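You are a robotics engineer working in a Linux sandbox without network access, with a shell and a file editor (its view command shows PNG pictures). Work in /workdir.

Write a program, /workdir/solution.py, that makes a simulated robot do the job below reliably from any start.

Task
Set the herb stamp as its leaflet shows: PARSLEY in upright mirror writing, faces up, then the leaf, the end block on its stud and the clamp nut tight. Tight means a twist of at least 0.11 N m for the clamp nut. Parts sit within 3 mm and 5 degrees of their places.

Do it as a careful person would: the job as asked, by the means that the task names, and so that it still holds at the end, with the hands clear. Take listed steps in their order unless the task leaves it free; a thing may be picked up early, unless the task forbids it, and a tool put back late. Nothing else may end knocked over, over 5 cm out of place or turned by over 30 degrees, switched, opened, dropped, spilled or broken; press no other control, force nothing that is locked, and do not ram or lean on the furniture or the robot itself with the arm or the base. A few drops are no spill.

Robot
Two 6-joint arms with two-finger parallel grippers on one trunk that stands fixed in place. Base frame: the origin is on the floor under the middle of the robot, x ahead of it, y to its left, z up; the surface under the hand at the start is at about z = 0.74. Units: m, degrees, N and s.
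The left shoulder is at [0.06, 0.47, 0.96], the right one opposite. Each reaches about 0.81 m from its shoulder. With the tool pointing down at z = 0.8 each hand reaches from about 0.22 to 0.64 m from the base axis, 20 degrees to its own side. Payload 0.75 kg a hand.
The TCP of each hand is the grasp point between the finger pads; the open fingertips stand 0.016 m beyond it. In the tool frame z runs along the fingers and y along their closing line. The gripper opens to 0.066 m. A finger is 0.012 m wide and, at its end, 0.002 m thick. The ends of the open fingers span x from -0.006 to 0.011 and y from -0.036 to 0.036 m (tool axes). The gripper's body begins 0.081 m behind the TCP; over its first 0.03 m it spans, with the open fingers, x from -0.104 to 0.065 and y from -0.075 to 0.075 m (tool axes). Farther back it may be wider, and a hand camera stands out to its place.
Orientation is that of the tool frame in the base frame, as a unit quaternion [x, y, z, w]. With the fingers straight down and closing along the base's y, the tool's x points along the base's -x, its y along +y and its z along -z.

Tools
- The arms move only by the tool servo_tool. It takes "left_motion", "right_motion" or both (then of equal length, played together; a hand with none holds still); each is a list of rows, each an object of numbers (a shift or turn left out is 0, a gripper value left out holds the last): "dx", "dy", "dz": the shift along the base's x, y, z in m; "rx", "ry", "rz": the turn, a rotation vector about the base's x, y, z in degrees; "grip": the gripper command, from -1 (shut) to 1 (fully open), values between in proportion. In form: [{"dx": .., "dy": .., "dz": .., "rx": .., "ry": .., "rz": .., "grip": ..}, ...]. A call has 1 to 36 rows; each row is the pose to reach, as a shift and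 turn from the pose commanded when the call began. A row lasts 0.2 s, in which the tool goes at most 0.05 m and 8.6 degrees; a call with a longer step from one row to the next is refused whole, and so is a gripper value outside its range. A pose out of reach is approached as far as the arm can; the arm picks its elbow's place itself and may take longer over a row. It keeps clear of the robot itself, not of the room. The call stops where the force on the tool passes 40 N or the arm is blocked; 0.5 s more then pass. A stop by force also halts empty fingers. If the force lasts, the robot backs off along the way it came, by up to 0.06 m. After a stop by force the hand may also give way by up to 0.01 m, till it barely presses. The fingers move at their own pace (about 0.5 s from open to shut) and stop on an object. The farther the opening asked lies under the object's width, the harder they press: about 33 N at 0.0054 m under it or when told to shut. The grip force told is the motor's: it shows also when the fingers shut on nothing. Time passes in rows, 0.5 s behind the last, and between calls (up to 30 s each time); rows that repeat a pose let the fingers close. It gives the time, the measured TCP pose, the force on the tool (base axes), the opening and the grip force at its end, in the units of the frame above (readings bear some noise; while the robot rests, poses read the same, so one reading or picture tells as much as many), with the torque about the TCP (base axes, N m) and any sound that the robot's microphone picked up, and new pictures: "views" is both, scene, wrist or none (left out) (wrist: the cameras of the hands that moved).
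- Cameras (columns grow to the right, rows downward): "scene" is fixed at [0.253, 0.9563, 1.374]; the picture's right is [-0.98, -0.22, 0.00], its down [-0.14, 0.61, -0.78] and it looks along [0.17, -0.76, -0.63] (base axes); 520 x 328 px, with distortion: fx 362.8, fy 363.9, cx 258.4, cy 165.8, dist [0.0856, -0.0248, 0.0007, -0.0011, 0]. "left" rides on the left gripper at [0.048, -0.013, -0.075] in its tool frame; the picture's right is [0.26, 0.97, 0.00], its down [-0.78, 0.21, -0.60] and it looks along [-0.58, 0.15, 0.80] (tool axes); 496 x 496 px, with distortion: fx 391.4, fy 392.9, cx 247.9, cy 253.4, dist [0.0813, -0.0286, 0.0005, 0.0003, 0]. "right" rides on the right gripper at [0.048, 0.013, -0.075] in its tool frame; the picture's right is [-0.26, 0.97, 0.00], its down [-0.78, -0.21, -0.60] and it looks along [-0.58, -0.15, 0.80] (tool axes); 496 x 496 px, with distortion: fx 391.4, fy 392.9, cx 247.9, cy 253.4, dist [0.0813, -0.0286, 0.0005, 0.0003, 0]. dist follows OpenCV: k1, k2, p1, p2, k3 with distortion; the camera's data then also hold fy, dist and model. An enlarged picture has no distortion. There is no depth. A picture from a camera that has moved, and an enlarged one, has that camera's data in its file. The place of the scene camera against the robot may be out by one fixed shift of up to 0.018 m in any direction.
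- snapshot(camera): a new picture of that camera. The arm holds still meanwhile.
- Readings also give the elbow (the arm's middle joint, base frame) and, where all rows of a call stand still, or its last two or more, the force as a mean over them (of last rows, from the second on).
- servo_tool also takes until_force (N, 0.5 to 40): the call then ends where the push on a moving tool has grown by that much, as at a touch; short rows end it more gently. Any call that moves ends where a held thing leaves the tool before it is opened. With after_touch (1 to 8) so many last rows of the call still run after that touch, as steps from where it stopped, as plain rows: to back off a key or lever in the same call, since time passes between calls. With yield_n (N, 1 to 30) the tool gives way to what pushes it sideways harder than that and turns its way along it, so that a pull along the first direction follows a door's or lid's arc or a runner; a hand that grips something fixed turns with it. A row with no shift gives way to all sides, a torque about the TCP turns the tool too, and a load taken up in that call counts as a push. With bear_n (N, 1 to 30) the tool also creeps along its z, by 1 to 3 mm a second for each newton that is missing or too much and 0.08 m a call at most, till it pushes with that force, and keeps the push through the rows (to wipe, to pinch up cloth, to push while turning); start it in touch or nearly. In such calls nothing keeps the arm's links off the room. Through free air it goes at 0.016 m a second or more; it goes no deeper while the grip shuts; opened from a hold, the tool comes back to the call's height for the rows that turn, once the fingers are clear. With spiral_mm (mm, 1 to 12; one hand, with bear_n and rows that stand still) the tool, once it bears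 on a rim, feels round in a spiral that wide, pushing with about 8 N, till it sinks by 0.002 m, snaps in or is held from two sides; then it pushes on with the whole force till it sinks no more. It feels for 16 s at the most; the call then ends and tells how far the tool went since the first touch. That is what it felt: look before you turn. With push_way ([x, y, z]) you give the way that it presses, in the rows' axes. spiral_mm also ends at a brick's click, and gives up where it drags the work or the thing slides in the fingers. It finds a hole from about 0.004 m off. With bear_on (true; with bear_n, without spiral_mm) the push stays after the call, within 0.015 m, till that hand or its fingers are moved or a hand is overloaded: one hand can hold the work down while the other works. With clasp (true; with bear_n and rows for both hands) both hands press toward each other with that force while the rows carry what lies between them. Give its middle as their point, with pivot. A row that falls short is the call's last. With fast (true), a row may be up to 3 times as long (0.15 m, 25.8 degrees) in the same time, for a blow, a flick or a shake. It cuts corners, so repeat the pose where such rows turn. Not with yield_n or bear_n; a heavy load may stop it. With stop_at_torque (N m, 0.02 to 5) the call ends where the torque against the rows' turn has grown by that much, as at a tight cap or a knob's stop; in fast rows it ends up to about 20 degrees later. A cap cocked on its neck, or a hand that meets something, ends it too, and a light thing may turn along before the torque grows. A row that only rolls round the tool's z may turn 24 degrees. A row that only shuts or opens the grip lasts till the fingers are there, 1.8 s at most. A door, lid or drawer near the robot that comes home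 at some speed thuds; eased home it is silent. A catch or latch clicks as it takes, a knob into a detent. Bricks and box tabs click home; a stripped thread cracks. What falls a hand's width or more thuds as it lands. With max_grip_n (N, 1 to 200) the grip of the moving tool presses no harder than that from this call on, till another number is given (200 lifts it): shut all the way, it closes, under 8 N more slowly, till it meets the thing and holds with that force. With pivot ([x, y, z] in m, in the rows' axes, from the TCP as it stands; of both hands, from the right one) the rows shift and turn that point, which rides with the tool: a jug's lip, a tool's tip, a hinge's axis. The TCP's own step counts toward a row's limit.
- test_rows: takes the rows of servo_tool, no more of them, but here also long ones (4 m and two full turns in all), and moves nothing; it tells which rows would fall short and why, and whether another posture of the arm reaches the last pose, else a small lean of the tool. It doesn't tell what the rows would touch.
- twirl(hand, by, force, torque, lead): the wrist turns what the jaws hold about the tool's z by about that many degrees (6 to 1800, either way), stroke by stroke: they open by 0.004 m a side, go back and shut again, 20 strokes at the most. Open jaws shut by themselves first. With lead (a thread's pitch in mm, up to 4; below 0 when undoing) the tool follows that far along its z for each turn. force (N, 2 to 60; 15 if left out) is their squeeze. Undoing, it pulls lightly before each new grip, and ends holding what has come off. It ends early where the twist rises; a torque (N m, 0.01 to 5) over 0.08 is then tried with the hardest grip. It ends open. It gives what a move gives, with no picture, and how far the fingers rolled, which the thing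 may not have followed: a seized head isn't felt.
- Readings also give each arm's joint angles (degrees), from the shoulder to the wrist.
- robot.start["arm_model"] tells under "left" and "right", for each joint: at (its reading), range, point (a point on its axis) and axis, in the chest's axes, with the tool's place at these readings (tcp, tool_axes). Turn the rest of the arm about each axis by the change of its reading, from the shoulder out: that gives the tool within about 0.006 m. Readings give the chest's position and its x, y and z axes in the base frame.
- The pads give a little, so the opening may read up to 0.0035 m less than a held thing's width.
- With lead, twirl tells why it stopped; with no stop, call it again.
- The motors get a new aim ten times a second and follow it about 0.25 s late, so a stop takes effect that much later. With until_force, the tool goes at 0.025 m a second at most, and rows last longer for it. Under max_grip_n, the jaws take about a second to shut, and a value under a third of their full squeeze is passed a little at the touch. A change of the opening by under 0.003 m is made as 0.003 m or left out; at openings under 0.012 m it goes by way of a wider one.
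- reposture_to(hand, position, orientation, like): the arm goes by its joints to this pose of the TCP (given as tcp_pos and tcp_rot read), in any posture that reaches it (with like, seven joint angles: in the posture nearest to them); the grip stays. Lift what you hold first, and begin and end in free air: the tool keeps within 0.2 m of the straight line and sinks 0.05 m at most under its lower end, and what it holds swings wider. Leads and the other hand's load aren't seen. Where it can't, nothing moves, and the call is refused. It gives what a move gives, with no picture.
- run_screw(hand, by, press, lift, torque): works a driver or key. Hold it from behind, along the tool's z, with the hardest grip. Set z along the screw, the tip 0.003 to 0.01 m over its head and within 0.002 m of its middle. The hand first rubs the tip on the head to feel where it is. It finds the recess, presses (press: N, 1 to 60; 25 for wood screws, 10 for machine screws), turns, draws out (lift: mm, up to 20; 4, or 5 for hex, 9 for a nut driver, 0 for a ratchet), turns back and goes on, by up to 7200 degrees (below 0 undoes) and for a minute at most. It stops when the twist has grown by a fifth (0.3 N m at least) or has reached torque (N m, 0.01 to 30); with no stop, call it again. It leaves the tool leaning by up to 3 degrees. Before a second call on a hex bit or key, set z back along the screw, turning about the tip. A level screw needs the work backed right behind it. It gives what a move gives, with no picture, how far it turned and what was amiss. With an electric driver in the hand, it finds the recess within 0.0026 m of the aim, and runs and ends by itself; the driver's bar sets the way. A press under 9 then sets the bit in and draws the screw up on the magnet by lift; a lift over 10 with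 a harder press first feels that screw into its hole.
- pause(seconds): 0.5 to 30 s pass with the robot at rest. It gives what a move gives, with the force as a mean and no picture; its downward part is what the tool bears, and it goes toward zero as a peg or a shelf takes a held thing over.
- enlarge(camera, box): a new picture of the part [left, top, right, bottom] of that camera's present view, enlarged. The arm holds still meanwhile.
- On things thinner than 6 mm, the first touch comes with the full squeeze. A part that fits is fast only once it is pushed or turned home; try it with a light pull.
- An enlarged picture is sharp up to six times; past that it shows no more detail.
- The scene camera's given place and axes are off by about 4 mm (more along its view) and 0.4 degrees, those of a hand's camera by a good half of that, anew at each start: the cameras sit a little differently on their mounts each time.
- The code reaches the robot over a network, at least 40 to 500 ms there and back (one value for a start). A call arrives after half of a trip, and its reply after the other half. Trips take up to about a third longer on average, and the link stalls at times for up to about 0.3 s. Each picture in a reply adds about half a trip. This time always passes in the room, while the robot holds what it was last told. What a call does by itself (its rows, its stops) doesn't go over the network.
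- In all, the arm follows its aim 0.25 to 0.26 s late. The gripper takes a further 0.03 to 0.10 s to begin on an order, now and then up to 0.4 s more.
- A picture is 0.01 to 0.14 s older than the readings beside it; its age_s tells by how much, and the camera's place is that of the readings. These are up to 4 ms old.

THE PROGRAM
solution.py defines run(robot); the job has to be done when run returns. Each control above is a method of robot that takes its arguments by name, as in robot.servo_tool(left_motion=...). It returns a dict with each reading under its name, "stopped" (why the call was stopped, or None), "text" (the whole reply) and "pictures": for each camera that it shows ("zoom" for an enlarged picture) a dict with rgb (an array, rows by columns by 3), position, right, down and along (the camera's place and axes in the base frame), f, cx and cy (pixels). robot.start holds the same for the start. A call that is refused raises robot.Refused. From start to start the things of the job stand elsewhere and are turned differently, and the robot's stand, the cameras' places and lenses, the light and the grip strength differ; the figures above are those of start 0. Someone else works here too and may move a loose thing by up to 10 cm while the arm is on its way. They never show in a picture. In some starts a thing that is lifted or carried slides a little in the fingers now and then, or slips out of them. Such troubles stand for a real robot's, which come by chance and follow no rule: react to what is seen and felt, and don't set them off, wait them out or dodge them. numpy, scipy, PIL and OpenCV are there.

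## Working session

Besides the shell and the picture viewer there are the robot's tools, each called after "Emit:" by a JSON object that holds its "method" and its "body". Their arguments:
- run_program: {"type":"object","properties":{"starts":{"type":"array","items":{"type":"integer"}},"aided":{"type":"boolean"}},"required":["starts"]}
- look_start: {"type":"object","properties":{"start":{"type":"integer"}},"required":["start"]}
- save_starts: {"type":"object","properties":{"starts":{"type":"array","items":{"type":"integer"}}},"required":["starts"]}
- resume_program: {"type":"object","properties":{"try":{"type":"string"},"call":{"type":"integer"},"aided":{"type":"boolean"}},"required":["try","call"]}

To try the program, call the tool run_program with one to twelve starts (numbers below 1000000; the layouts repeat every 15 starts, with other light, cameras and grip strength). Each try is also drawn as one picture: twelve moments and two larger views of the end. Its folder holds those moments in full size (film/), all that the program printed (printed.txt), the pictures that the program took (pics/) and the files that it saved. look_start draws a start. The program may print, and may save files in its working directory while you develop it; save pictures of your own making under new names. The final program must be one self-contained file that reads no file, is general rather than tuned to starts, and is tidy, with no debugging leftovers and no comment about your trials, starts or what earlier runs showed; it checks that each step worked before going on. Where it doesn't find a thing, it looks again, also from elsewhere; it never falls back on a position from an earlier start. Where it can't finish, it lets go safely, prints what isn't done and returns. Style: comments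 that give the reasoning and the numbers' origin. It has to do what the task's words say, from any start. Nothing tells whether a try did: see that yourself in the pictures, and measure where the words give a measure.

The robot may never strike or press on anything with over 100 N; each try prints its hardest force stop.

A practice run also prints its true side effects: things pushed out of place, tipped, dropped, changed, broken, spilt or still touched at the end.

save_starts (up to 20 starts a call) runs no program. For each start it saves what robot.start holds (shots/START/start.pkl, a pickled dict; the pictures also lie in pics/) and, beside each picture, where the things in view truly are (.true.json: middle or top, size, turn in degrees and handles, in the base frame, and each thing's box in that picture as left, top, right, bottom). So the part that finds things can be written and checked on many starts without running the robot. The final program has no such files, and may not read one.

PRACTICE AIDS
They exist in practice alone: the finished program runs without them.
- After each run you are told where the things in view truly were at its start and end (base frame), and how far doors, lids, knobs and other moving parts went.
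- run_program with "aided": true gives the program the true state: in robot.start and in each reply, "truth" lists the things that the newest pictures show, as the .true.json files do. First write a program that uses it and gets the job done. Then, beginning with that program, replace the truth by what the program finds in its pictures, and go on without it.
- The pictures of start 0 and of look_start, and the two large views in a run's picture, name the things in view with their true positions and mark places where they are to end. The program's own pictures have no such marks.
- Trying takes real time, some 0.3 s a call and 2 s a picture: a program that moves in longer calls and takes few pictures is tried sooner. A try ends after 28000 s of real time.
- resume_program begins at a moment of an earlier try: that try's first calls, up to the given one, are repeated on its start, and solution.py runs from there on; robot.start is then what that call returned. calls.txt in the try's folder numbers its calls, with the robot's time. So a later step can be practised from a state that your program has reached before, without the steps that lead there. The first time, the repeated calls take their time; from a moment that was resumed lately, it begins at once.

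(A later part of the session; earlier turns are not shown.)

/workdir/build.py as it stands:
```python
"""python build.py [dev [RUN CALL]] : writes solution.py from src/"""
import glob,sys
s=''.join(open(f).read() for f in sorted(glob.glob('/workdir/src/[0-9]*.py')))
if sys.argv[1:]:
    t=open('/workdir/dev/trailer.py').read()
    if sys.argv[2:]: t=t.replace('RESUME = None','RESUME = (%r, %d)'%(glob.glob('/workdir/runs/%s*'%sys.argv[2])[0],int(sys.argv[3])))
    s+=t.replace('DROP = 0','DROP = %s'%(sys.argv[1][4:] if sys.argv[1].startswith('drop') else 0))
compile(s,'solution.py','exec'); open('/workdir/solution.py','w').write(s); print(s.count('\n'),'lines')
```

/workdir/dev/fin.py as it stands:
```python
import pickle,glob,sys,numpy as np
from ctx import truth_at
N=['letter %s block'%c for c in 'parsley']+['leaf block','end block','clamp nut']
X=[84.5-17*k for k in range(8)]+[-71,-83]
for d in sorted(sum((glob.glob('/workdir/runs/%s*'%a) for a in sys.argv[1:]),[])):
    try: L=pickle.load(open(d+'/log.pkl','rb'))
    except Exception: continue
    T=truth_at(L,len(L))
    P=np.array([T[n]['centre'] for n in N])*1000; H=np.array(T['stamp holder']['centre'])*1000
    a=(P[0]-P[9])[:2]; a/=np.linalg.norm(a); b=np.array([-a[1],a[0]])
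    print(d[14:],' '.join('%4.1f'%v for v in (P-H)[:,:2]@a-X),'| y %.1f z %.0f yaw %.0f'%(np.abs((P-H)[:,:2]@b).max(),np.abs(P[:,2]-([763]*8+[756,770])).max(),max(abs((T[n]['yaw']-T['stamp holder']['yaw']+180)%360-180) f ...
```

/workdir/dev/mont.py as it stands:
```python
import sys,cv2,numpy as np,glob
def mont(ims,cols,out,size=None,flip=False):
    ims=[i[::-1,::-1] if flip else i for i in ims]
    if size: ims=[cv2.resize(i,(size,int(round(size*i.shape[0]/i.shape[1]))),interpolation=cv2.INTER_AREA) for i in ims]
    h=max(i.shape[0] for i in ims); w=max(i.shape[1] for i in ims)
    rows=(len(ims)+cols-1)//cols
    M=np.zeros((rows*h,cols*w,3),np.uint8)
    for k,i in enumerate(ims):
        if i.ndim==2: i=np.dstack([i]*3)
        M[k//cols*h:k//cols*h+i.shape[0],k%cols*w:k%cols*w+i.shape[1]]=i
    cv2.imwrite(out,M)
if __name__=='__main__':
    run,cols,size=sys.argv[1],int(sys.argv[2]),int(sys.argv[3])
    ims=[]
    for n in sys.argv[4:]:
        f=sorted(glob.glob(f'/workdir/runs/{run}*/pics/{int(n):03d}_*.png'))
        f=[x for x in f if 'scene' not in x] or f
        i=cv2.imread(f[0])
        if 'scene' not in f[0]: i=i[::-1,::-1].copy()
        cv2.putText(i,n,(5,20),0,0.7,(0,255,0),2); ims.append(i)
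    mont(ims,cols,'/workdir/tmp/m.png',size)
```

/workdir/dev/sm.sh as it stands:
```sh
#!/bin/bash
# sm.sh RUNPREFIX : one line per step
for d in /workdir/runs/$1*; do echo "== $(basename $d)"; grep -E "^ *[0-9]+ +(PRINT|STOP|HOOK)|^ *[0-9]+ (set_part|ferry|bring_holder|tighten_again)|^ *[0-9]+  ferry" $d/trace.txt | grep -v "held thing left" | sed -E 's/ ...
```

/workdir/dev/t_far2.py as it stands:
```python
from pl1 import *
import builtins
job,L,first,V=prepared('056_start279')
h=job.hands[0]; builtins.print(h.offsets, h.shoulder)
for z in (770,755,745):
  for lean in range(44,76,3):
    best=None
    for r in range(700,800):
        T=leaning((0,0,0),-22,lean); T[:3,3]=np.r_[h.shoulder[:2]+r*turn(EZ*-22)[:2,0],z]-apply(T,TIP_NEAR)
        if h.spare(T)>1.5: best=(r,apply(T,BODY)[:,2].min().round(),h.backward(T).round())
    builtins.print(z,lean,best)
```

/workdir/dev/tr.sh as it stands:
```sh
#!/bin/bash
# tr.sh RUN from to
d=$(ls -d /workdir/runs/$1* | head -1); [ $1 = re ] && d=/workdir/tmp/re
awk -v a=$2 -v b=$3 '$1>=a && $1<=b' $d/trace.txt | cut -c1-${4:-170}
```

```bash
cd /workdir/dev; sed -i 's/from pl1 import \*/from ctx import */' t_far2.py; OMP_NUM_THREADS=1 python t_far2.py
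```

```text
[-0.32551019 -0.20679698  0.46527307  0.31852026 -1.46147411 -2.46702702] [ 59.9 469.9 960.1]
770 44 (734, np.float64(826.0), array([-22.,  69.,  37.,   0.,  30.,  -0.]))
770 47 (740, np.float64(821.0), array([-22.,  69.,  38.,   0.,  26.,  -0.]))
770 50 (746, np.float64(817.0), array([-22.,  69.,  39.,   0.,  22.,  -0.]))
770 53 (750, np.float64(812.0), array([-22.,  69.,  41.,   0.,  17.,  -0.]))
770 56 (754, np.float64(807.0), array([-22.,  69.,  43.,   0.,  12.,  -0.]))
770 59 (756, np.float64(802.0), array([-22.,  69.,  45.,   0.,   7.,  -0.]))
770 62 None
770 65 None
770 68 None
770 71 None
770 74 None
755 44 (730, np.float64(811.0), array([-22.,  69.,  39.,   0.,  28.,  -0.]))
755 47 (736, np.float64(806.0), array([-22.,  69.,  40.,   0.,  23.,  -0.]))
755 50 (740, np.float64(802.0), array([-22.,  69.,  43.,   0.,  18.,  -0.]))
755 53 (744, np.float64(797.0), array([-22.,  69.,  44.,   0.,  14.,  -0.]))
755 56 (747, np.float64(792.0), array([-22.,  69.,  46.,   0.,   9.,  -0.]))
755 59 None
755 62 None
755 65 None
755 68 None
755 71 None
755 74 None
745 44 (726, np.float64(801.0), array([-22.,  69.,  42.,   0.,  25.,  -0.]))
745 47 (732, np.float64(796.0), array([-22.,  69.,  43.,   0.,  21.,  -0.]))
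745 50 (736, np.float64(792.0), array([-22.,  69.,  45.,   0.,  16.,  -0.]))
745 53 (740, np.float64(787.0), array([-22.,  69.,  46.,   0.,  12.,  -0.]))
745 56 (742, np.float64(782.0), array([-22.,  69.,  48.,   0.,   7.,  -0.]))
745 59 None
745 62 None
745 65 None
745 68 None
745 71 None
745 74 None
```

```bash
cd /workdir; cp snap/src_056/*.py src/; diff -r snap/src_056 src && python build.py dev
```

```text
2629 lines
```

Emit:
{"method": "run_program", "body": {"starts": [282,283,284,285,286,287,288,289,290,291], "aided": true}}

```text
start 282: the program ran to its end; ended at 1397 s after 530 calls; force stops 0; side effects: none; picture: runs/058_start282/film.png
truly, at the start (base frame, m): stamp holder middle [0.545, -0.031, 0.758], turned -92.0 degrees; letter e block middle [0.662, 0.234, 0.755], turned 157.0 degrees; letter s block middle [0.454, 0.025, 0.755], turned 63.0 degrees; letter a block middle [0.455, -0.022, 0.755], turned -20.0 degrees; letter p block middle [0.341, 0.15, 0.755], turned -166.0 degrees; leaf block middle [0.323, 0.034, 0.755], turned 169.0 degrees; letter y block middle [0.606, 0.086, 0.755], turned 65.0 degrees; letter r block middle [0.509, 0.433, 0.755], turned -37.0 degrees; letter l block middle [0.546, 0.135, 0.755], turned -133.0 degrees; end block middle [0.325, -0.056, 0.748], turned 37.0 degrees; clamp nut middle [0.485, 0.109, 0.746], turned -81.0 degrees; letter f block middle [0.487, 0.313, 0.763], turned -90.0 degrees; letter t block middle [0.539, 0.229, 0.763], turned -90.0 degrees; letter board middle [0.539, 0.25, 0.746], turned -90.0 degrees; thumb nut middle [0.444, -0.32, 0.747], turned -90.0 degrees; letter b block middle [0.591, 0.271, 0.763], turned -90.0 degrees
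truly, at the end (base frame, m): stamp holder middle [0.442, -0.191, 0.758], turned -101.0 degrees; letter e block middle [0.442, -0.191, 0.763], turned -101.0 degrees; letter s block middle [0.435, -0.224, 0.763], turned -101.0 degrees; letter a block middle [0.429, -0.258, 0.763], turned -101.0 degrees; letter p block middle [0.426, -0.274, 0.763], turned -101.0 degrees; leaf block middle [0.448, -0.157, 0.763], turned -101.0 degrees; letter y block middle [0.445, -0.174, 0.763], turned -101.0 degrees; letter r block middle [0.433, -0.241, 0.763], turned -101.0 degrees; letter l block middle [0.439, -0.208, 0.763], turned -101.0 degrees; end block middle [0.455, -0.122, 0.756], turned -101.0 degrees; clamp nut middle [0.457, -0.11, 0.77], turned 115.0 degrees; ribbon die middle [0.449, -0.61, 0.747], turned -90.0 degrees; clover die middle [0.459, -0.69, 0.747], turned -90.0 degrees; bridge bar middle [0.439, -0.455, 0.746], turned -87.0 degrees; square die middle [0.464, -0.77, 0.747], turned -90.0 degrees; piston middle [0.541, -0.655, 0.753], turned -90.0 degrees
The stamp is set, and the clamp nut took a twist of 0.24 N m.
calls 531 sim 1397 real 759 cpu 110

start 283: the program ran to its end; ended at 1147 s after 435 calls; force stops 0; side effects: none; picture: runs/058_start283/film.png
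truly, at the start (base frame, m): stamp holder middle [0.496, -0.102, 0.758], turned -26.0 degrees; letter e block middle [0.784, 0.43, 0.755], turned -92.0 degrees; letter s block middle [0.553, 0.041, 0.755], turned -45.0 degrees; letter a block middle [0.784, 0.366, 0.755], turned 99.0 degrees; letter p block middle [0.65, 0.107, 0.755], turned 170.0 degrees; leaf block middle [0.461, 0.216, 0.755], turned 66.0 degrees; letter y block middle [0.509, 0.238, 0.755], turned -39.0 degrees; letter r block middle [0.656, 0.429, 0.755], turned -40.0 degrees; letter l block middle [0.453, 0.282, 0.755], turned 162.0 degrees; end block middle [0.604, 0.162, 0.748], turned 34.0 degrees; clamp nut middle [0.492, 0.109, 0.746], turned -133.0 degrees; letter f block middle [0.587, 0.363, 0.763], turned -90.0 degrees; letter t block middle [0.639, 0.279, 0.763], turned -90.0 degrees; letter board middle [0.639, 0.3, 0.746], turned -90.0 degrees; letter v block middle [0.691, 0.237, 0.763], turned -90.0 degrees; letter b block middle [0.691, 0.321, 0.763], turned -90.0 degrees
truly, at the end (base frame, m): stamp holder middle [0.376, 0.04, 0.758], turned 32.0 degrees; letter e block middle [0.375, 0.039, 0.763], turned 32.0 degrees; letter s block middle [0.404, 0.057, 0.763], turned 32.0 degrees; letter a block middle [0.433, 0.075, 0.763], turned 32.0 degrees; letter p block middle [0.447, 0.084, 0.763], turned 32.0 degrees; leaf block middle [0.345, 0.021, 0.763], turned 32.0 degrees; letter y block middle [0.361, 0.03, 0.763], turned 32.0 degrees; letter r block middle [0.419, 0.066, 0.763], turned 32.0 degrees; letter l block middle [0.39, 0.048, 0.763], turned 32.0 degrees; end block middle [0.315, 0.002, 0.756], turned 32.0 degrees; clamp nut middle [0.305, -0.004, 0.77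], turned 123.0 degrees; ribbon die middle [0.549, -0.56, 0.747], turned -90.0 degrees; clover die middle [0.559, -0.64, 0.747], turned -90.0 degrees; square die middle [0.564, -0.72, 0.747], turned -90.0 degrees; piston middle [0.641, -0.605, 0.753], turned -90.0 degrees
The stamp is set, and the clamp nut took a twist of 0.20 N m.
calls 436 sim 1146 real 640 cpu 89

start 284: the program ran to its end; ended at 975 s after 402 calls; force stops 0; side effects: none; picture: runs/058_start284/film.png
truly, at the start (base frame, m): stamp holder middle [0.385, 0.156, 0.758], turned 12.0 degrees; letter e block middle [0.388, 0.281, 0.755], turned -21.0 degrees; letter s block middle [0.356, 0.364, 0.755], turned -32.0 degrees; letter a block middle [0.67, 0.465, 0.755], turned 136.0 degrees; letter p block middle [0.632, 0.219, 0.755], turned 3.0 degrees; leaf block middle [0.402, 0.0, 0.755], turned -46.0 degrees; letter y block middle [0.598, 0.116, 0.755], turned -146.0 degrees; letter r block middle [0.295, 0.294, 0.755], turned -87.0 degrees; letter l block middle [0.558, 0.041, 0.755], turned 83.0 degrees; end block middle [0.464, 0.036, 0.748], turned 72.0 degrees; clamp nut middle [0.437, -0.075, 0.746], turned 36.0 degrees; thumb nut middle [0.444, -0.22, 0.747], turned -90.0 degrees; letter t block middle [0.539, 0.329, 0.763], turned -90.0 degrees; letter f block middle [0.487, 0.413, 0.763], turned -90.0 degrees; thumb nut middle [0.514, -0.21, 0.747], turned -90.0 degrees; letter board middle [0.539, 0.35, 0.746], turned -90.0 degrees
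truly, at the end (base frame, m): stamp holder middle [0.392, 0.158, 0.758], turned 9.0 degrees; letter e block middle [0.391, 0.158, 0.763], turned 9.0 degrees; letter s block middle [0.425, 0.164, 0.763], turned 9.0 degrees; letter a block middle [0.458, 0.169, 0.763], turned 9.0 degrees; letter p block middle [0.475, 0.172, 0.763], turned 9.0 degrees; leaf block middle [0.358, 0.153, 0.763], turned 10.0 degrees; letter y block middle [0.374, 0.155, 0.763], turned 10.0 degrees; letter r block middle [0.442, 0.166, 0.763], turned 9.0 degrees; letter l block middle [0.408, 0.161, 0.763], turned 9.0 degrees; end block middle [0.322, 0.146, 0.756], turned 9.0 degrees; clamp nut middle [0.31, 0.144, 0.77], turned 32.0 degrees; clover die middle [0.459, -0.59, 0.747], turned -90.0 degrees; ribbon die middle [0.449, -0.51, 0.747], turned -90.0 degrees; square die middle [0.464, -0.67, 0.747], turned -90.0 degrees; letter f block middle [0.487, 0.413, 0.763], turned -90.0 degrees; piston middle [0.541, -0.555, 0.753], turned -90.0 degrees
The stamp is set, and the clamp nut took a twist of 0.26 N m.
calls 403 sim 975 real 602 cpu 84

start 285: the program ran to its end; ended at 918 s after 379 calls; force stops 0; side effects: none; picture: runs/058_start285/film.png
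truly, at the start (base frame, m): stamp holder middle [0.312, 0.169, 0.758], turned -68.0 degrees; letter e block middle [0.596, 0.322, 0.755], turned 114.0 degrees; letter s block middle [0.563, 0.14, 0.755], turned 133.0 degrees; letter a block middle [0.551, 0.321, 0.755], turned -51.0 degrees; letter p block middle [0.635, 0.216, 0.762], turned -150.0 degrees; leaf block middle [0.503, 0.617, 0.755], turned -22.0 degrees; letter y block middle [0.432, 0.089, 0.755], turned 146.0 degrees; letter r block middle [0.489, 0.276, 0.755], turned 113.0 degrees; letter l block middle [0.538, 0.21, 0.755], turned -138.0 degrees; end block middle [0.481, 0.178, 0.748], turned 108.0 degrees; clamp nut middle [0.496, -0.024, 0.746], turned -22.0 degrees; thumb nut middle [0.444, -0.12, 0.747], turned -90.0 degrees; thumb nut middle [0.514, -0.11, 0.747], turned -90.0 degrees; letter t block middle [0.539, 0.429, 0.763], turned -90.0 degrees; letter v block middle [0.591, 0.387, 0.763], turned -90.0 degrees; letter f block middle [0.487, 0.513, 0.763], turned -90.0 degrees
truly, at the end (base frame, m): stamp holder middle [0.31, 0.171, 0.758], turned -68.0 degrees; letter e block middle [0.31, 0.172, 0.763], turned -68.0 degrees; letter s block middle [0.323, 0.14, 0.763], turned -68.0 degrees; letter a block middle [0.336, 0.109, 0.763], turned -68.0 degrees; letter p block middle [0.343, 0.093, 0.763], turned -68.0 degrees; leaf block middle [0.297, 0.204, 0.763], turned -68.0 degrees; letter y block middle [0.303, 0.187, 0.763], turned -68.0 degrees; letter r block middle [0.329, 0.125, 0.763], turned -68.0 degrees; letter l block middle [0.317, 0.156, 0.763], turned -68.0 degrees; end block middle [0.283, 0.237, 0.756], turned -68.0 degrees; clamp nut middle [0.279, 0.248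, 0.77], turned -93.0 degrees; square die middle [0.464, -0.57, 0.747], turned -90.0 degrees; clover die middle [0.459, -0.49, 0.747], turned -90.0 degrees; letter t block middle [0.539, 0.429, 0.763], turned -90.0 degrees; letter board middle [0.539, 0.45, 0.746], turned -90.0 degrees; piston middle [0.541, -0.455, 0.753], turned -90.0 degrees
The stamp is set, and the clamp nut took a twist of 0.24 N m.
calls 380 sim 917 real 568 cpu 79

start 286: the program ran to its end; ended at 1188 s after 461 calls; force stops 0; side effects: none; picture: runs/058_start286/film.png
truly, at the start (base frame, m): stamp holder middle [0.491, 0.045, 0.758], turned 6.0 degrees; letter e block middle [0.579, 0.122, 0.755], turned -44.0 degrees; letter s block middle [0.414, 0.149, 0.755], turned -45.0 degrees; letter a block middle [0.346, 0.181, 0.755], turned 143.0 degrees; letter p block middle [0.403, 0.108, 0.755], turned 11.0 degrees; leaf block middle [0.528, 0.117, 0.755], turned -3.0 degrees; letter y block middle [0.662, 0.36, 0.755], turned 97.0 degrees; letter r block middle [0.416, 0.255, 0.755], turned 37.0 degrees; letter l block middle [0.481, -0.085, 0.755], turned 95.0 degrees; end block middle [0.429, -0.041, 0.748], turned -166.0 degrees; clamp nut middle [0.466, -0.145, 0.746], turned 164.0 degrees; letter f block middle [0.487, 0.313, 0.763], turned -90.0 degrees; letter t block middle [0.539, 0.229, 0.763], turned -90.0 degrees; letter board middle [0.539, 0.25, 0.746], turned -90.0 degrees; letter v block middle [0.591, 0.187, 0.763], turned -90.0 degrees; letter b block middle [0.591, 0.271, 0.763], turned -90.0 degrees
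truly, at the end (base frame, m): stamp holder middle [0.389, 0.051, 0.758], turned 29.0 degrees; letter e block middle [0.388, 0.051, 0.763], turned 29.0 degrees; letter s block middle [0.418, 0.068, 0.763], turned 29.0 degrees; letter a block middle [0.448, 0.084, 0.763], turned 29.0 degrees; letter p block middle [0.463, 0.093, 0.763], turned 29.0 degrees; leaf block middle [0.359, 0.034, 0.763], turned 29.0 degrees; letter y block middle [0.374, 0.043, 0.763], turned 29.0 degrees; letter r block middle [0.433, 0.076, 0.763], turned 29.0 degrees; letter l block middle [0.403, 0.059, 0.763], turned 29.0 degrees; end block middle [0.328, 0.016, 0.756], turned 29.0 degrees; clamp nut middle [0.317, 0.011, 0.77], turned -160.0 degrees; ribbon die middle [0.449, -0.61, 0.747], turned -90.0 degrees; clover die middle [0.459, -0.69, 0.747], turned -90.0 degrees; bridge bar middle [0.439, -0.455, 0.746], turned -87.0 degrees; square die middle [0.464, -0.77, 0.747], turned -90.0 degrees; piston middle [0.541, -0.655, 0.753], turned -90.0 degrees
The stamp is set, and the clamp nut took a twist of 0.25 N m.
calls 462 sim 1188 real 697 cpu 100

start 287: the program ran to its end; ended at 1585 s after 560 calls; force stops 0; side effects: none; picture: runs/058_start287/film.png
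truly, at the start (base frame, m): stamp holder middle [0.396, -0.064, 0.758], turned -164.0 degrees; letter e block middle [0.427, 0.174, 0.755], turned -78.0 degrees; letter a block middle [0.602, -0.142, 0.762], turned -51.0 degrees; letter p block middle [0.403, 0.253, 0.755], turned -110.0 degrees; leaf block middle [0.543, -0.06, 0.755], turned 155.0 degrees; letter y block middle [0.441, -0.168, 0.755], turned 87.0 degrees; letter r block middle [0.646, 0.08, 0.755], turned 172.0 degrees; letter l block middle [0.69, 0.17, 0.755], turned 34.0 degrees; end block middle [0.332, 0.039, 0.748], turned 90.0 degrees; clamp nut middle [0.49, -0.297, 0.746], turned -120.0 degrees; letter f block middle [0.487, 0.213, 0.763], turned -90.0 degrees; letter t block middle [0.539, 0.129, 0.763], turned -90.0 degrees; letter board middle [0.539, 0.15, 0.746], turned -90.0 degrees; letter b block middle [0.591, 0.171, 0.763], turned -90.0 degrees; letter v block middle [0.591, 0.087, 0.763], turned -90.0 degrees; thumb nut middle [0.444, -0.42, 0.747], turned -90.0 degrees
truly, at the end (base frame, m): stamp holder middle [0.379, -0.102, 0.758], turned 170.0 degrees; letter e block middle [0.379, -0.102, 0.763], turned 170.0 degrees; letter s block middle [0.346, -0.097, 0.763], turned 170.0 degrees; letter a block middle [0.312, -0.09, 0.763], turned 170.0 degrees; letter p block middle [0.295, -0.088, 0.763], turned 170.0 degrees; leaf block middle [0.413, -0.109, 0.763], turned 170.0 degrees; letter y block middle [0.396, -0.106, 0.763], turned 170.0 degrees; letter r block middle [0.329, -0.093, 0.763], turned 170.0 degrees; letter l block middle [0.362, -0.1, 0.763], turned 170.0 degrees; end block middle [0.448, -0.115, 0.756], turned 169.0 degrees; clamp nut middle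 [0.46, -0.117, 0.77], turned 22.0 degrees; bridge bar middle [0.439, -0.555, 0.746], turned -87.0 degrees; ribbon die middle [0.449, -0.71, 0.747], turned -90.0 degrees; thumb nut middle [0.444, -0.42, 0.747], turned -90.0 degrees; clover die middle [0.459, -0.79, 0.747], turned -90.0 degrees; piston middle [0.541, -0.755, 0.753], turned -90.0 degrees
The stamp is set, and the clamp nut took a twist of 0.20 N m.
calls 561 sim 1585 real 829 cpu 139

start 288: the program ran to its end; ended at 1066 s after 435 calls; force stops 0; side effects: none; picture: runs/058_start288/film.png
truly, at the start (base frame, m): stamp holder middle [0.373, -0.034, 0.758], turned 15.0 degrees; letter e block middle [0.77, 0.401, 0.755], turned 93.0 degrees; letter s block middle [0.582, 0.122, 0.755], turned 75.0 degrees; letter a block middle [0.657, 0.107, 0.755], turned 134.0 degrees; letter p block middle [0.564, 0.057, 0.755], turned 13.0 degrees; leaf block middle [0.429, 0.321, 0.755], turned -29.0 degrees; letter y block middle [0.354, 0.199, 0.755], turned 16.0 degrees; letter r block middle [0.706, 0.337, 0.755], turned -153.0 degrees; letter l block middle [0.378, 0.324, 0.755], turned -140.0 degrees; end block middle [0.399, 0.106, 0.748], turned -77.0 degrees; clamp nut middle [0.564, 0.174, 0.746], turned -60.0 degrees; letter f block middle [0.537, 0.363, 0.763], turned -90.0 degrees; letter t block middle [0.589, 0.279, 0.763], turned -90.0 degrees; letter board middle [0.589, 0.3, 0.746], turned -90.0 degrees; letter b block middle [0.641, 0.321, 0.763], turned -90.0 degrees; letter v block middle [0.641, 0.237, 0.763], turned -90.0 degrees
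truly, at the end (base frame, m): stamp holder middle [0.368, 0.024, 0.758], turned 35.0 degrees; letter e block middle [0.367, 0.024, 0.763], turned 35.0 degrees; letter s block middle [0.395, 0.043, 0.763], turned 35.0 degrees; letter a block middle [0.423, 0.063, 0.763], turned 35.0 degrees; letter p block middle [0.437, 0.073, 0.763], turned 35.0 degrees; leaf block middle [0.339, 0.004, 0.763], turned 35.0 degrees; letter y block middle [0.353, 0.014, 0.763], turned 35.0 degrees; letter r block middle [0.409, 0.053, 0.763], turned 35.0 degrees; letter l block middle [0.381, 0.033, 0.763], turned 35.0 degrees; end block middle [0.311, -0.016, 0.756], turned 35.0 degrees; clamp nut middle [0.3, -0.023, 0.77], turned -158.0 degrees; ribbon die middle [0.499, -0.56, 0.747], turned -90.0 degrees; clover die middle [0.509, -0.64, 0.747], turned -90.0 degrees; square die middle [0.514, -0.72, 0.747], turned -90.0 degrees; bridge bar middle [0.489, -0.405, 0.746], turned -87.0 degrees; piston middle [0.591, -0.605, 0.753], turned -90.0 degrees
The stamp is set, and the clamp nut took a twist of 0.23 N m.
calls 436 sim 1065 real 626 cpu 94

start 289: the program ran to its end; ended at 1226 s after 460 calls; force stops 0; side effects: none; picture: runs/058_start289/film.png
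truly, at the start (base frame, m): stamp holder middle [0.421, -0.127, 0.758], turned 54.0 degrees; letter e block middle [0.48, 0.019, 0.755], turned -106.0 degrees; letter s block middle [0.54, -0.02, 0.755], turned 97.0 degrees; letter a block middle [0.403, 0.25, 0.755], turned 26.0 degrees; letter p block middle [0.382, 0.14, 0.755], turned 60.0 degrees; leaf block middle [0.585, -0.03, 0.755], turned -172.0 degrees; letter y block middle [0.443, 0.31, 0.755], turned -89.0 degrees; letter r block middle [0.741, 0.21, 0.755], turned 173.0 degrees; letter l block middle [0.595, -0.114, 0.755], turned 108.0 degrees; end block middle [0.551, -0.184, 0.748], turned 88.0 degrees; clamp nut middle [0.461, -0.301, 0.746], turned -90.0 degrees; thumb nut middle [0.444, -0.42, 0.747], turned -90.0 degrees; thumb nut middle [0.514, -0.41, 0.747], turned -90.0 degrees; letter f block middle [0.487, 0.213, 0.763], turned -90.0 degrees; press screw middle [0.619, -0.41, 0.776], turned -90.0 degrees; letter t block middle [0.539, 0.129, 0.763], turned -90.0 degrees
truly, at the end (base frame, m): stamp holder middle [0.392, -0.173, 0.758], turned 54.0 degrees; letter e block middle [0.392, -0.174, 0.763], turned 54.0 degrees; letter s block middle [0.411, -0.146, 0.763], turned 54.0 degrees; letter a block middle [0.432, -0.119, 0.763], turned 54.0 degrees; letter p block middle [0.442, -0.105, 0.763], turned 54.0 degrees; leaf block middle [0.371, -0.201, 0.763], turned 54.0 degrees; letter y block middle [0.381, -0.187, 0.763], turned 54.0 degrees; letter r block middle [0.422, -0.132, 0.763], turned 54.0 degrees; letter l block middle [0.402, -0.16, 0.763], turned 54.0 degrees; end block middle [0.349, -0.23, 0.756], turned 53.0 degrees; clamp nut middle [0.343, -0.24, 0.77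], turned -50.0 degrees; bridge bar middle [0.439, -0.555, 0.746], turned -87.0 degrees; ribbon die middle [0.449, -0.71, 0.747], turned -90.0 degrees; thumb nut middle [0.444, -0.42, 0.747], turned -90.0 degrees; clover die middle [0.459, -0.79, 0.747], turned -90.0 degrees; piston middle [0.541, -0.755, 0.753], turned -90.0 degrees
The stamp is set, and the clamp nut took a twist of 0.24 N m.
calls 461 sim 1225 real 689 cpu 98

start 290: the program ran to its end; ended at 1245 s after 446 calls; force stops 0; side effects: none; picture: runs/058_start290/film.png
truly, at the start (base frame, m): stamp holder middle [0.545, -0.002, 0.758], turned -95.0 degrees; letter e block middle [0.343, 0.355, 0.755], turned -5.0 degrees; letter s block middle [0.333, 0.13, 0.755], turned -160.0 degrees; letter a block middle [0.681, 0.263, 0.755], turned -127.0 degrees; letter p block middle [0.518, 0.226, 0.755], turned -151.0 degrees; letter y block middle [0.347, 0.178, 0.755], turned 163.0 degrees; letter r block middle [0.417, 0.351, 0.755], turned 3.0 degrees; letter l block middle [0.581, 0.153, 0.748], turned 35.0 degrees; end block middle [0.395, 0.293, 0.748], turned -36.0 degrees; clamp nut middle [0.487, -0.136, 0.746], turned -166.0 degrees; letter t block middle [0.539, 0.329, 0.763], turned -90.0 degrees; letter v block middle [0.591, 0.287, 0.763], turned -90.0 degrees; letter board middle [0.539, 0.35, 0.746], turned -90.0 degrees; letter f block middle [0.487, 0.413, 0.763], turned -90.0 degrees; thumb nut middle [0.444, -0.22, 0.747], turned -90.0 degrees; letter b block middle [0.591, 0.371, 0.763], turned -90.0 degrees
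truly, at the end (base frame, m): stamp holder middle [0.403, 0.12, 0.758], turned -95.0 degrees; letter e block middle [0.403, 0.121, 0.763], turned -95.0 degrees; letter s block middle [0.4, 0.087, 0.763], turned -95.0 degrees; letter a block middle [0.397, 0.053, 0.763], turned -95.0 degrees; letter p block middle [0.395, 0.036, 0.763], turned -95.0 degrees; leaf block middle [0.406, 0.156, 0.763], turned -95.0 degrees; letter y block middle [0.404, 0.138, 0.763], turned -95.0 degrees; letter r block middle [0.399, 0.07, 0.763], turned -95.0 degrees; letter l block middle [0.401, 0.104, 0.763], turned -95.0 degrees; end block middle [0.408, 0.191, 0.756], turned -95.0 degrees; clamp nut middle [0.409, 0.203, 0.77], turned 86.0 degrees; clover die middle [0.459, -0.59, 0.747], turned -90.0 degrees; square die middle [0.464, -0.67, 0.747], turned -90.0 degrees; piston middle [0.541, -0.555, 0.753], turned -90.0 degrees; letter f block middle [0.487, 0.413, 0.763], turned -90.0 degrees; bridge bar middle [0.439, -0.355, 0.746], turned -87.0 degrees
The stamp is set, and the clamp nut took a twist of 0.20 N m.
calls 447 sim 1245 real 860 cpu 198

start 291: the program ran to its end; ended at 1127 s after 454 calls; force stops 0; side effects: none; picture: runs/058_start291/film.png
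truly, at the start (base frame, m): stamp holder middle [0.358, -0.041, 0.758], turned 176.0 degrees; letter e block middle [0.651, 0.271, 0.755], turned -145.0 degrees; letter s block middle [0.495, 0.067, 0.755], turned 135.0 degrees; letter a block middle [0.348, 0.146, 0.755], turned 154.0 degrees; letter p block middle [0.442, 0.151, 0.755], turned 99.0 degrees; leaf block middle [0.486, 0.461, 0.755], turned 50.0 degrees; letter y block middle [0.299, 0.232, 0.755], turned 22.0 degrees; letter r block middle [0.402, 0.059, 0.755], turned -55.0 degrees; letter l block middle [0.343, 0.079, 0.755], turned -132.0 degrees; end block middle [0.536, -0.023, 0.748], turned 13.0 degrees; clamp nut middle [0.559, 0.047, 0.746], turned -42.0 degrees; letter f block middle [0.487, 0.363, 0.763], turned -90.0 degrees; letter t block middle [0.539, 0.279, 0.763], turned -90.0 degrees; letter board middle [0.539, 0.3, 0.746], turned -90.0 degrees; letter b block middle [0.591, 0.321, 0.763], turned -90.0 degrees; letter v block middle [0.591, 0.237, 0.763], turned -90.0 degrees
truly, at the end (base frame, m): stamp holder middle [0.369, 0.038, 0.758], turned -147.0 degrees; letter e block middle [0.369, 0.038, 0.763], turned -147.0 degrees; letter s block middle [0.341, 0.02, 0.763], turned -147.0 degrees; letter a block middle [0.312, 0.001, 0.763], turned -147.0 degrees; letter p block middle [0.298, -0.008, 0.763], turned -147.0 degrees; leaf block middle [0.399, 0.056, 0.763], turned -148.0 degrees; letter y block middle [0.384, 0.047, 0.763], turned -147.0 degrees; letter r block middle [0.327, 0.01, 0.763], turned -147.0 degrees; letter l block middle [0.355, 0.029, 0.763], turned -147.0 degrees; end block middle [0.428, 0.076, 0.756], turned -148.0 degrees; clamp nut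 middle [0.439, 0.082, 0.77], turned -49.0 degrees; ribbon die middle [0.449, -0.56, 0.747], turned -90.0 degrees; clover die middle [0.459, -0.64, 0.747], turned -90.0 degrees; square die middle [0.464, -0.72, 0.747], turned -90.0 degrees; bridge bar middle [0.439, -0.405, 0.746], turned -87.0 degrees; piston middle [0.541, -0.605, 0.753], turned -90.0 degrees
The stamp is set, and the clamp nut took a twist of 0.26 N m.
calls 455 sim 1127 real 659 cpu 93
```

```bash
cd /workdir; bash dev/sm.sh 058 | cut -c1-600; cd dev; OMP_NUM_THREADS=1 python fin.py 058
```

```text
== 058_start282
 45 bring_holder;61 ferry P;76 + P;101 ferry A;114 + A;134 ferry R;151 + R;175 ferry S;189 + S;209 ferry L;214 !L lies otherwise than it seemed to;219 ferry L;234 + L;259 ferry E;275 ferry E;290 + E;312 ferry Y;327 + Y;352 + leaf;375 + end block;393 ferry clamp nut;408 + clamp nut;498 STOP stopped in row 15 (right hand): the torque grew by;509 tighten_again;527 The stamp is set, and the clamp nut took a twist of 0.2;530 calls 531 sim 1397 real 759 cpu 110;

== 058_start283
 43 bring_holder;61 ferry P;74 + P;100 ferry A;114 + A;138 ferry R;151 + R;172 ferry S;185 + S;205 ferry L;217 + L;243 ferry E;257 + E;279 + Y;300 + leaf;320 ferry end block;333 + end block;350 + clamp nut;421 STOP stopped in row 20 (left hand): the torque grew by ;432 The stamp is set, and the clamp nut took a twist of 0.2;435 calls 436 sim 1146 real 640 cpu 89;

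== 058_start284
 45 ferry P;57 + P;80 ferry A;83 !A lies otherwise than it seemed to;86 ferry A;101 + A;122 + R;142 + S;164 ferry L;176 + L;197 + E;218 ferry Y;230 + Y;254 + leaf;275 + end block;292 ferry clamp nut;308 + clamp nut;391 STOP stopped in row 2 (left hand): the torque grew by t;399 The stamp is set, and the clamp nut took a twist of 0.2;402 calls 403 sim 975 real 602 cpu 84;

== 058_start285
 47 ferry P;60 + P;81 + A;101 + R;122 ferry S;134 + S;155 + L;175 + E;196 + Y;217 + leaf;239 + end block;257 ferry clamp nut;270 + clamp nut;350 STOP stopped in row 11 (left hand): the torque grew by ;361 tighten_again;376 The stamp is set, and the clamp nut took a twist of 0.2;379 calls 380 sim 917 real 568 cpu 79;

== 058_start286
 42 bring_holder;59 + P;81 ferry A;93 + A;118 + R;146 + S;172 ferry L;187 + L;210 ferry E;223 + E;247 ferry Y;260 + Y;283 + leaf;304 ferry end block;309 !end block is not where it was;309 ? end block;319 ferry end block;334 + end block;356 ferry clamp nut;371 + clamp nut;446 STOP stopped in row 20 (left hand): the torque grew by ;458 The stamp is set, and the clamp nut took a twist of 0.2;461 calls 462 sim 1188 real 697 cpu 100;

== 058_start287
 36 bring_holder;52 ferry P;69 + P;93 ferry A;106 + A;128 ferry R;137 !R is not where it was;139 ? R;161 ferry R;170 !R is not where it was;172 ? R;194 ferry R;209 ? R;219 + R;225 !R is not where it was;225 ? R;239 + R;263 ferry S;280 + S;305 ferry L;323 + L;349 ferry E;365 + E;389 + Y;411 ferry leaf;424 + leaf;447 + end block;467 + clamp nut;541 STOP stopped in row 16 (right hand): the torque grew by;556 The stamp is set, and the clamp nut took a twist of 0.2;560 calls 561 sim 1585 real 829 cpu 139;

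== 058_start288
 37 bring_holder;37 ferry end block;69 ferry P;82 + P;105 ferry A;118 + A;141 ferry R;156 + R;179 ferry S;193 + S;218 + L;241 ferry E;255 + E;281 + Y;301 ferry leaf;303 !leaf lies otherwise than it seemed to;305 + leaf;325 + end block;344 + clamp nut;420 STOP stopped in row 19 (left hand): the torque grew by ;432 The stamp is set, and the clamp nut took a twist of 0.2;435 calls 436 sim 1065 real 626 cpu 94;

== 058_start289
 45 bring_holder;58 ferry P;74 + P;96 ferry A;112 + A;135 ferry R;151 + R;177 ferry S;189 + S;211 ferry L;224 + L;244 ferry E;256 + E;278 ferry Y;294 + Y;317 ferry leaf;329 + leaf;353 + end block;370 + clamp nut;445 STOP stopped in row 8 (right hand): the torque grew by ;457 The stamp is set, and the clamp nut took a twist of 0.2;460 calls 461 sim 1225 real 689 cpu 98;

== 058_start290
 56 bring_holder;56 ferry leaf;89 + P;110 ferry A;122 + A;145 + R;168 + S;189 ferry L;202 ? L;208 + L;231 + E;255 + Y;275 + leaf;296 + end block;316 ferry clamp nut;331 + clamp nut;412 STOP stopped in row 17 (left hand): the torque grew by ;425 tighten_again;443 The stamp is set, and the clamp nut took a twist of 0.2;446 calls 447 sim 1245 real 860 cpu 198;

== 058_start291
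 43 bring_holder;43 ferry R;83 + P;107 + A;127 + R;150 ferry S;163 + S;187 + L;208 ferry E;222 + E;247 + Y;268 + leaf;290 ferry end block;306 + end block;327 ferry clamp nut;340 + clamp nut;347 ? clamp nut;356 + clamp nut;440 STOP stopped in row 4 (left hand): the torque grew by t;450 The stamp is set, and the clamp nut took a twist of 0.2;454 calls 455 sim 1127 real 659 cpu 93;

058_start282  0.0  0.7  0.3  0.2  0.8  0.5  0.2 -0.0  0.8  0.6 | y 0.7 z 0 yaw 0
058_start283 -1.0 -0.6 -0.3 -0.7 -0.4 -0.9 -0.5 -1.9 -0.9 -0.5 | y 0.6 z 0 yaw 0
058_start284 -0.3 -0.6  0.1  0.0 -0.2 -0.5 -0.7  0.1 -0.0 -0.2 | y 0.8 z 0 yaw 1
058_start285  0.2 -0.3 -0.7  0.1  0.0 -0.4  0.0 -1.0 -0.3 -0.0 | y 0.7 z 0 yaw 0
058_start286  0.6  0.1  0.1  0.1 -0.4 -0.4  0.5  0.0  0.7  0.6 | y 0.6 z 0 yaw 0
058_start287  0.7  0.6  0.3 -0.1  0.6  0.5  0.1 -0.2  0.8  0.6 | y 1.0 z 0 yaw 1
058_start288  0.1 -0.1 -0.3 -0.5 -0.7 -0.3 -0.5 -0.7  1.4  0.3 | y 0.6 z 0 yaw 0
058_start289 -0.1 -0.3  0.3 -0.5 -0.1 -0.3 -0.3 -0.5 -0.4 -0.0 | y 1.0 z 0 yaw 1
058_start290 -0.1 -0.2 -0.3 -0.4 -0.4 -0.5 -0.5 -1.6 -0.2 -0.2 | y 1.0 z 0 yaw 0
058_start291  0.1  0.5 -0.0 -0.2  0.1  0.5  0.0 -0.5  0.8  0.3 | y 1.0 z 0 yaw 1
```

```bash
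cd /workdir; bash dev/tr.sh 058_start287 126 242 170 | grep -v "look_over\|   move . \[.* 9[5-9][0-9]\.[0-9]|" | head -120
```

```text
 126    move r [312.3 -89.4 831.5|y172.7 l1.0] off [ 0.5  0.9 -0.4] F [ 0.2  0.2 -0.6] w39.9
 126 inspect
 127   move r [434.5 -105.7 846.3|y172.2 l0.0] off [ 0.4 -0.6 -1.6] F [ 0.8  2.  -0.3] w65.8
 128   track holder sup 0.96 seen 0.79 d [0.6 2.3 0.5|1.3 0.3 0.1] -> [379.1 -100.5 741.8|1.3 0.3 172.4]
 128   seen holder [ 379.1 -100.3  749.8] y172.4 true [380 -99 758] y172 t0
 128   track P sup 0.83 seen 0.43 d [-0.7 -0.3 -0.1|0.0 0.0 -0.5] -> [296.1 -88.9 749.7|0.0 0.0 171.9]
 128   sits P True
 128   track A sup 0.70 seen 0.97 d [-1.9 0.0 0.0|1.3 0.2 1.0] -> [314.1 -91.6 749.8|1.3 0.2 173.4]
 128   sits A True
 128 ferry R
 128  take R grasp(left w22 lean50 skew0 along0 cost123)
 134    move l [597.3 86.6 801.7|y-8.8 l50.0] off [0.6 1.7 0.4] F [ 0.7  0.5 -0.6] w39.9
 135    track R sup 0.58 seen 1.00 d [-9.5 -1.7 -1.4|0.5 1.3 1.2] -> [655.9 79.3 735.6|0.5 1.3 172.5]
 135    seen R [655.6  79.5 750.5] y172.5 true [646  80 755] y172 t0
 136    move l [648.3 80.4 764.9|y-7.5 l50.0] off [ 0.4 -0.4 -0.9] F [ 1.8 -1.6 -1.6] w39.9
 137    track R sup 0.27 seen 1.00 d [8.0 -0.1 4.2|0.0 0.2 0.9] -> [647.6 80.7 739.8|0.0 0.2 173.4]
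 137 PRINT Trouble: the R is not where it was
 137 recover
 138   grip 53.90 w53.9 f0 [649.0 80.0 764.3|y-7.9 l50.2]
 139   move l [607.1 85.6 799.5|y-7.9 l50.2] off [ 1.4  0.1 -0.2] F [ 1.6 -1.4 -1. ] w53.9
 139  seek R
 139   PRINT Looking for the R
 139   look_round R [655.6  79.5 750.5] 200 0.68
 155  found R [645.7 77.8 736.9|0.0 0.0 171.4] true [646  80 755] y172 t0
 155 inspect
 160   move r [433.6 -107.7 846.8|y172.4 l0.0] off [-1.2  0.2  0.7] F [-2.3 -1.9 -0.4] w65.8
 161   track holder sup 0.96 seen 0.81 d [-0.0 0.1 -0.0|1.4 0.2 -0.0] -> [379.1 -100.4 741.8|1.4 0.2 172.3]
 161   seen holder [ 379.1 -100.2  749.8] y172.3 true [380 -99 758] y172 t0
 161   track P sup 0.84 seen 0.43 d [-0.8 -0.2 -0.1|0.0 0.1 -0.1] -> [296.2 -88.8 749.7|0.0 0.1 172.2]
 161   sits P True
 161   track A sup 0.69 seen 0.97 d [-2.0 0.0 0.0|1.1 0.1 1.0] -> [314.2 -91.5 749.8|1.1 0.1 173.3]
 161   sits A True
 161 ferry R
 161  take R grasp(left w22 lean50 skew0 along0 cost232)
 167    move l [596.8 85.2 801.5|y-8.6 l50.0] off [ 1.   2.  -0.5] F [-0.7 -0.7 -1.8] w39.9
 168    track None sup 0.60 seen 1.00 d [-4.0 -3.0 3.2|0.2 -1.3 -0.7] -> [650.1 80.2 740.1|0.2 -1.3 170.7]
 168    seen R [650.5  80.2 755. ] y170.7 true [646  80 755] y172 t0
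 169    move l [643.2 81.4 769.4|y-9.3 l50.0] off [-0.1 -1.2 -0.3] F [-0.2  0.9 -0.2] w39.9
 170    track None sup 0.39 seen 1.00 d [-2.0 0.6 4.8|0.3 -0.8 0.5] -> [652.3 79.3 744.9|0.3 -0.8 171.2]
 170 PRINT Trouble: the R is not where it was
 170 recover
 171   grip 53.90 w53.9 f0 [643.5 80.4 769.8|y-9.2 l50.0]
 172   move l [602.0 87.2 805.2|y-9.2 l50.0] off [1.  1.5 0.9] F [-0.7  0.3  0.2] w53.9
 172  seek R
 172   PRINT Looking for the R
 172   look_round R [650.5  80.2 755. ] 200 0.68
 188  found R [644.6 79.1 739.7|-0.0 0.0 -8.6] true [646  80 755] y172 t0
 188 inspect
 193   move r [433.6 -107.6 846.8|y172.3 l0.0] off [-0.5  1.7  0.7] F [ 0.3 -0.9 -0.7] w65.8
 194   track holder sup 0.96 seen 0.81 d [-0.1 0.3 0.1|1.4 0.2 -0.1] -> [379.2 -100.5 741.8|1.4 0.2 172.3]
 194   seen holder [ 379.2 -100.3  749.8] y172.3 true [380 -99 758] y172 t0
 194   track P sup 0.77 seen 0.43 d [-0.8 -0.2 -0.1|-0.0 0.1 -0.3] -> [296.3 -88.9 749.7|-0.0 0.1 172.0]
 194   sits P True
 194   track A sup 0.65 seen 0.96 d [-2.0 -0.4 -0.0|0.5 0.2 -2.0] -> [314.4 -91.1 749.8|0.5 0.2 170.3]
 194   sits A True
 194 ferry R
 194  take R grasp(left w22 lean35 skew-18 along0 cost225)
 199    move l [611.6 95.6 815.2|y-26.6 l35.0] off [-1.   0.7  0.2] F [-0.9  0.4 -0.7] w45.8
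 200    track None sup 0.85 seen 1.00 d [-1.3 1.9 0.8|-0.5 -1.2 -0.2] -> [643.6 81.1 740.5|-0.5 -1.2 -8.8]
 200    seen R [643.3  81.3 755.3] y-8.8 true [646  80 755] y172 t0
 201    move l [638.6 83.7 771.0|y-26.8 l35.0] off [-0.7 -0.5 -0.4] F [ 0.5 -0.1 -0.4] w45.8
 202    track None sup 0.67 seen 1.00 d [0.5 0.1 0.1|-0.1 -1.6 0.4] -> [643.9 81.4 740.6|-0.1 -1.6 -8.4]
 202    seen R [643.4  81.5 755.4] y-8.4 true [646  80 755] y172 t0
 203    grip 0 w21.0 f33 [638.6 82.6 770.9|y-26.7 l35.2]
 203  put_down left [376.0 -28.0 740.0|-0.0 0.0 -20.0]
 204    move l [371.6 -26.4 830.4|y-20.0 l35.0] off [1.1 0.3 0.3] F [ 0.6  0.3 -0.3] w21.0
 205    track None sup 0.78 seen 0.62 d [1.7 -0.2 1.1|-0.2 2.5 0.2] -> [378.8 -28.4 801.5|-0.0 2.5 -19.9]
 205    hold [-11.5 -0.2 -27.7|-0.1 37.5 0.3] w21.0 at [378.8 -28.4 801.5|-0.0 2.5 -19.9] true [384 -30 815] y163 t2
 206    move l [369.4 -25.4 766.7|y-20.0 l35.0] off [ 1.  -0.8  3.5] F [-0.4  0.9  1. ] w21.0
 206   let_go left
 207     move l [370.4 -26.2 770.2|y-20.1 l35.4] off [-0.2  0.5  0.1] F [0.  0.  0.5] w21.0
 208     grip 45.40 w45.1 f0 [371.2 -26.7 771.4|y-20.0 l35.8]
 209     move l [341.0 -15.7 816.0|y-20.0 l35.8] off [0.5 0.8 0.2] F [-1.3  0.2 -1.1] w45.1
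 209  seek R
 209   PRINT Looking for the R
 209   look_round R [376.9 -28.2 755.9] 200 0.68
 219  found R [381.3 -30.0 738.8|-0.0 0.0 163.2] true [381 -30 755] y162 t0
 219 set_part R grasp(right w22 lean0 skew0 along0 cost0)
 219  take R grasp(right w22 lean0 skew0 along0 cost0)
 224    move r [380.8 -29.9 822.1|y163.2 l0.0] off [ 1.3 -0.3 -0.9] F [0.9 1.6 0.2] w39.9
 225    track R sup 0.00 seen 1.00 d [4.6 0.0 0.3|-0.0 0.0 0.1] -> [376.9 -28.7 739.2|-0.0 0.0 163.3]
 225 PRINT Trouble: the R is not where it was
 225 recover
 225  seek R
 225   PRINT Looking for the R
 225   look_round R [381.3 -30.  753.7] 200 0.68
 233  found R [462.9 -39.6 739.9|0.0 0.0 160.6] true [466 -40 755] y162 t0
 233 inspect
 238   move r [433.7 -107.7 846.8|y172.3 l0.0] off [-0.6 -0.7  1. ] F [-2.9 -2.5 -0.9] w65.8
 239   track holder sup 0.95 seen 0.81 d [-0.3 0.2 -0.1|1.4 0.3 0.1] -> [379.4 -100.5 741.8|1.4 0.3 172.3]
 239   seen holder [ 379.4 -100.3  749.8] y172.3 true [380 -99 758] y172 t0
 239   track P sup 0.85 seen 0.43 d [-0.9 -0.2 -0.1|0.0 0.1 -0.1] -> [296.6 -89.0 749.7|0.0 0.1 172.2]
 239   sits P True
 239   track A sup 0.67 seen 0.97 d [-2.1 -0.1 -0.0|1.0 0.1 0.7] -> [314.6 -91.5 749.8|1.0 0.1 173.0]
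 239   sits A True
 239 set_part R grasp(right w22 lean0 skew0 along0 cost49)
 239  take R grasp(right w22 lean0 skew0 along0 cost49)
 240    move r [462.4 -39.5 823.2|y160.6 l0.0] off [0.1 0.3 1.3] F [ 2.3  3.  -0.7] w39.9
 241    track R sup 0.80 seen 1.00 d [-2.8 -0.2 -0.8|-0.3 0.2 1.2] -> [465.6 -40.4 739.2|-0.3 0.2 161.8]
 241    seen R [465.6 -40.4 754.1] y161.8 true [466 -40 755] y162 t0
 242    move r [465.1 -40.3 767.4|y161.8 l0.0] off [ 1.  -0.5 -2.5] F [ 3.5  2.  -1.6] w39.9
```

```bash
cd /workdir/dev; ls ../runs/058_start287/fits | sed -n 1,400p | grep -E "^0?(135|137|168|170|200|202)"; cat fits.py; python fits.py 058_start287 3 400 135 137 168 170 200 202
```

```text
0135_R.jpg
0137_R.jpg
0168_None.jpg
0170_None.jpg
0200_None.jpg
0202_None.jpg
"""python fits.py RUN cols size n n n : montage of overlays -> tmp/m.png"""
import sys,glob,cv2
from mont import mont
d='/workdir/tmp/re' if sys.argv[1]=='re' else glob.glob('/workdir/runs/%s*'%sys.argv[1])[0]
F=[f for n in sys.argv[4:] for f in sorted(glob.glob(d+'/fits/%04d_%s*'%(int(n.split(':')[0]),(n.split(':')+[''])[1])))]
mont([cv2.imread(f) for f in F],int(sys.argv[2]),'/workdir/tmp/m.png',int(sys.argv[3]))
```

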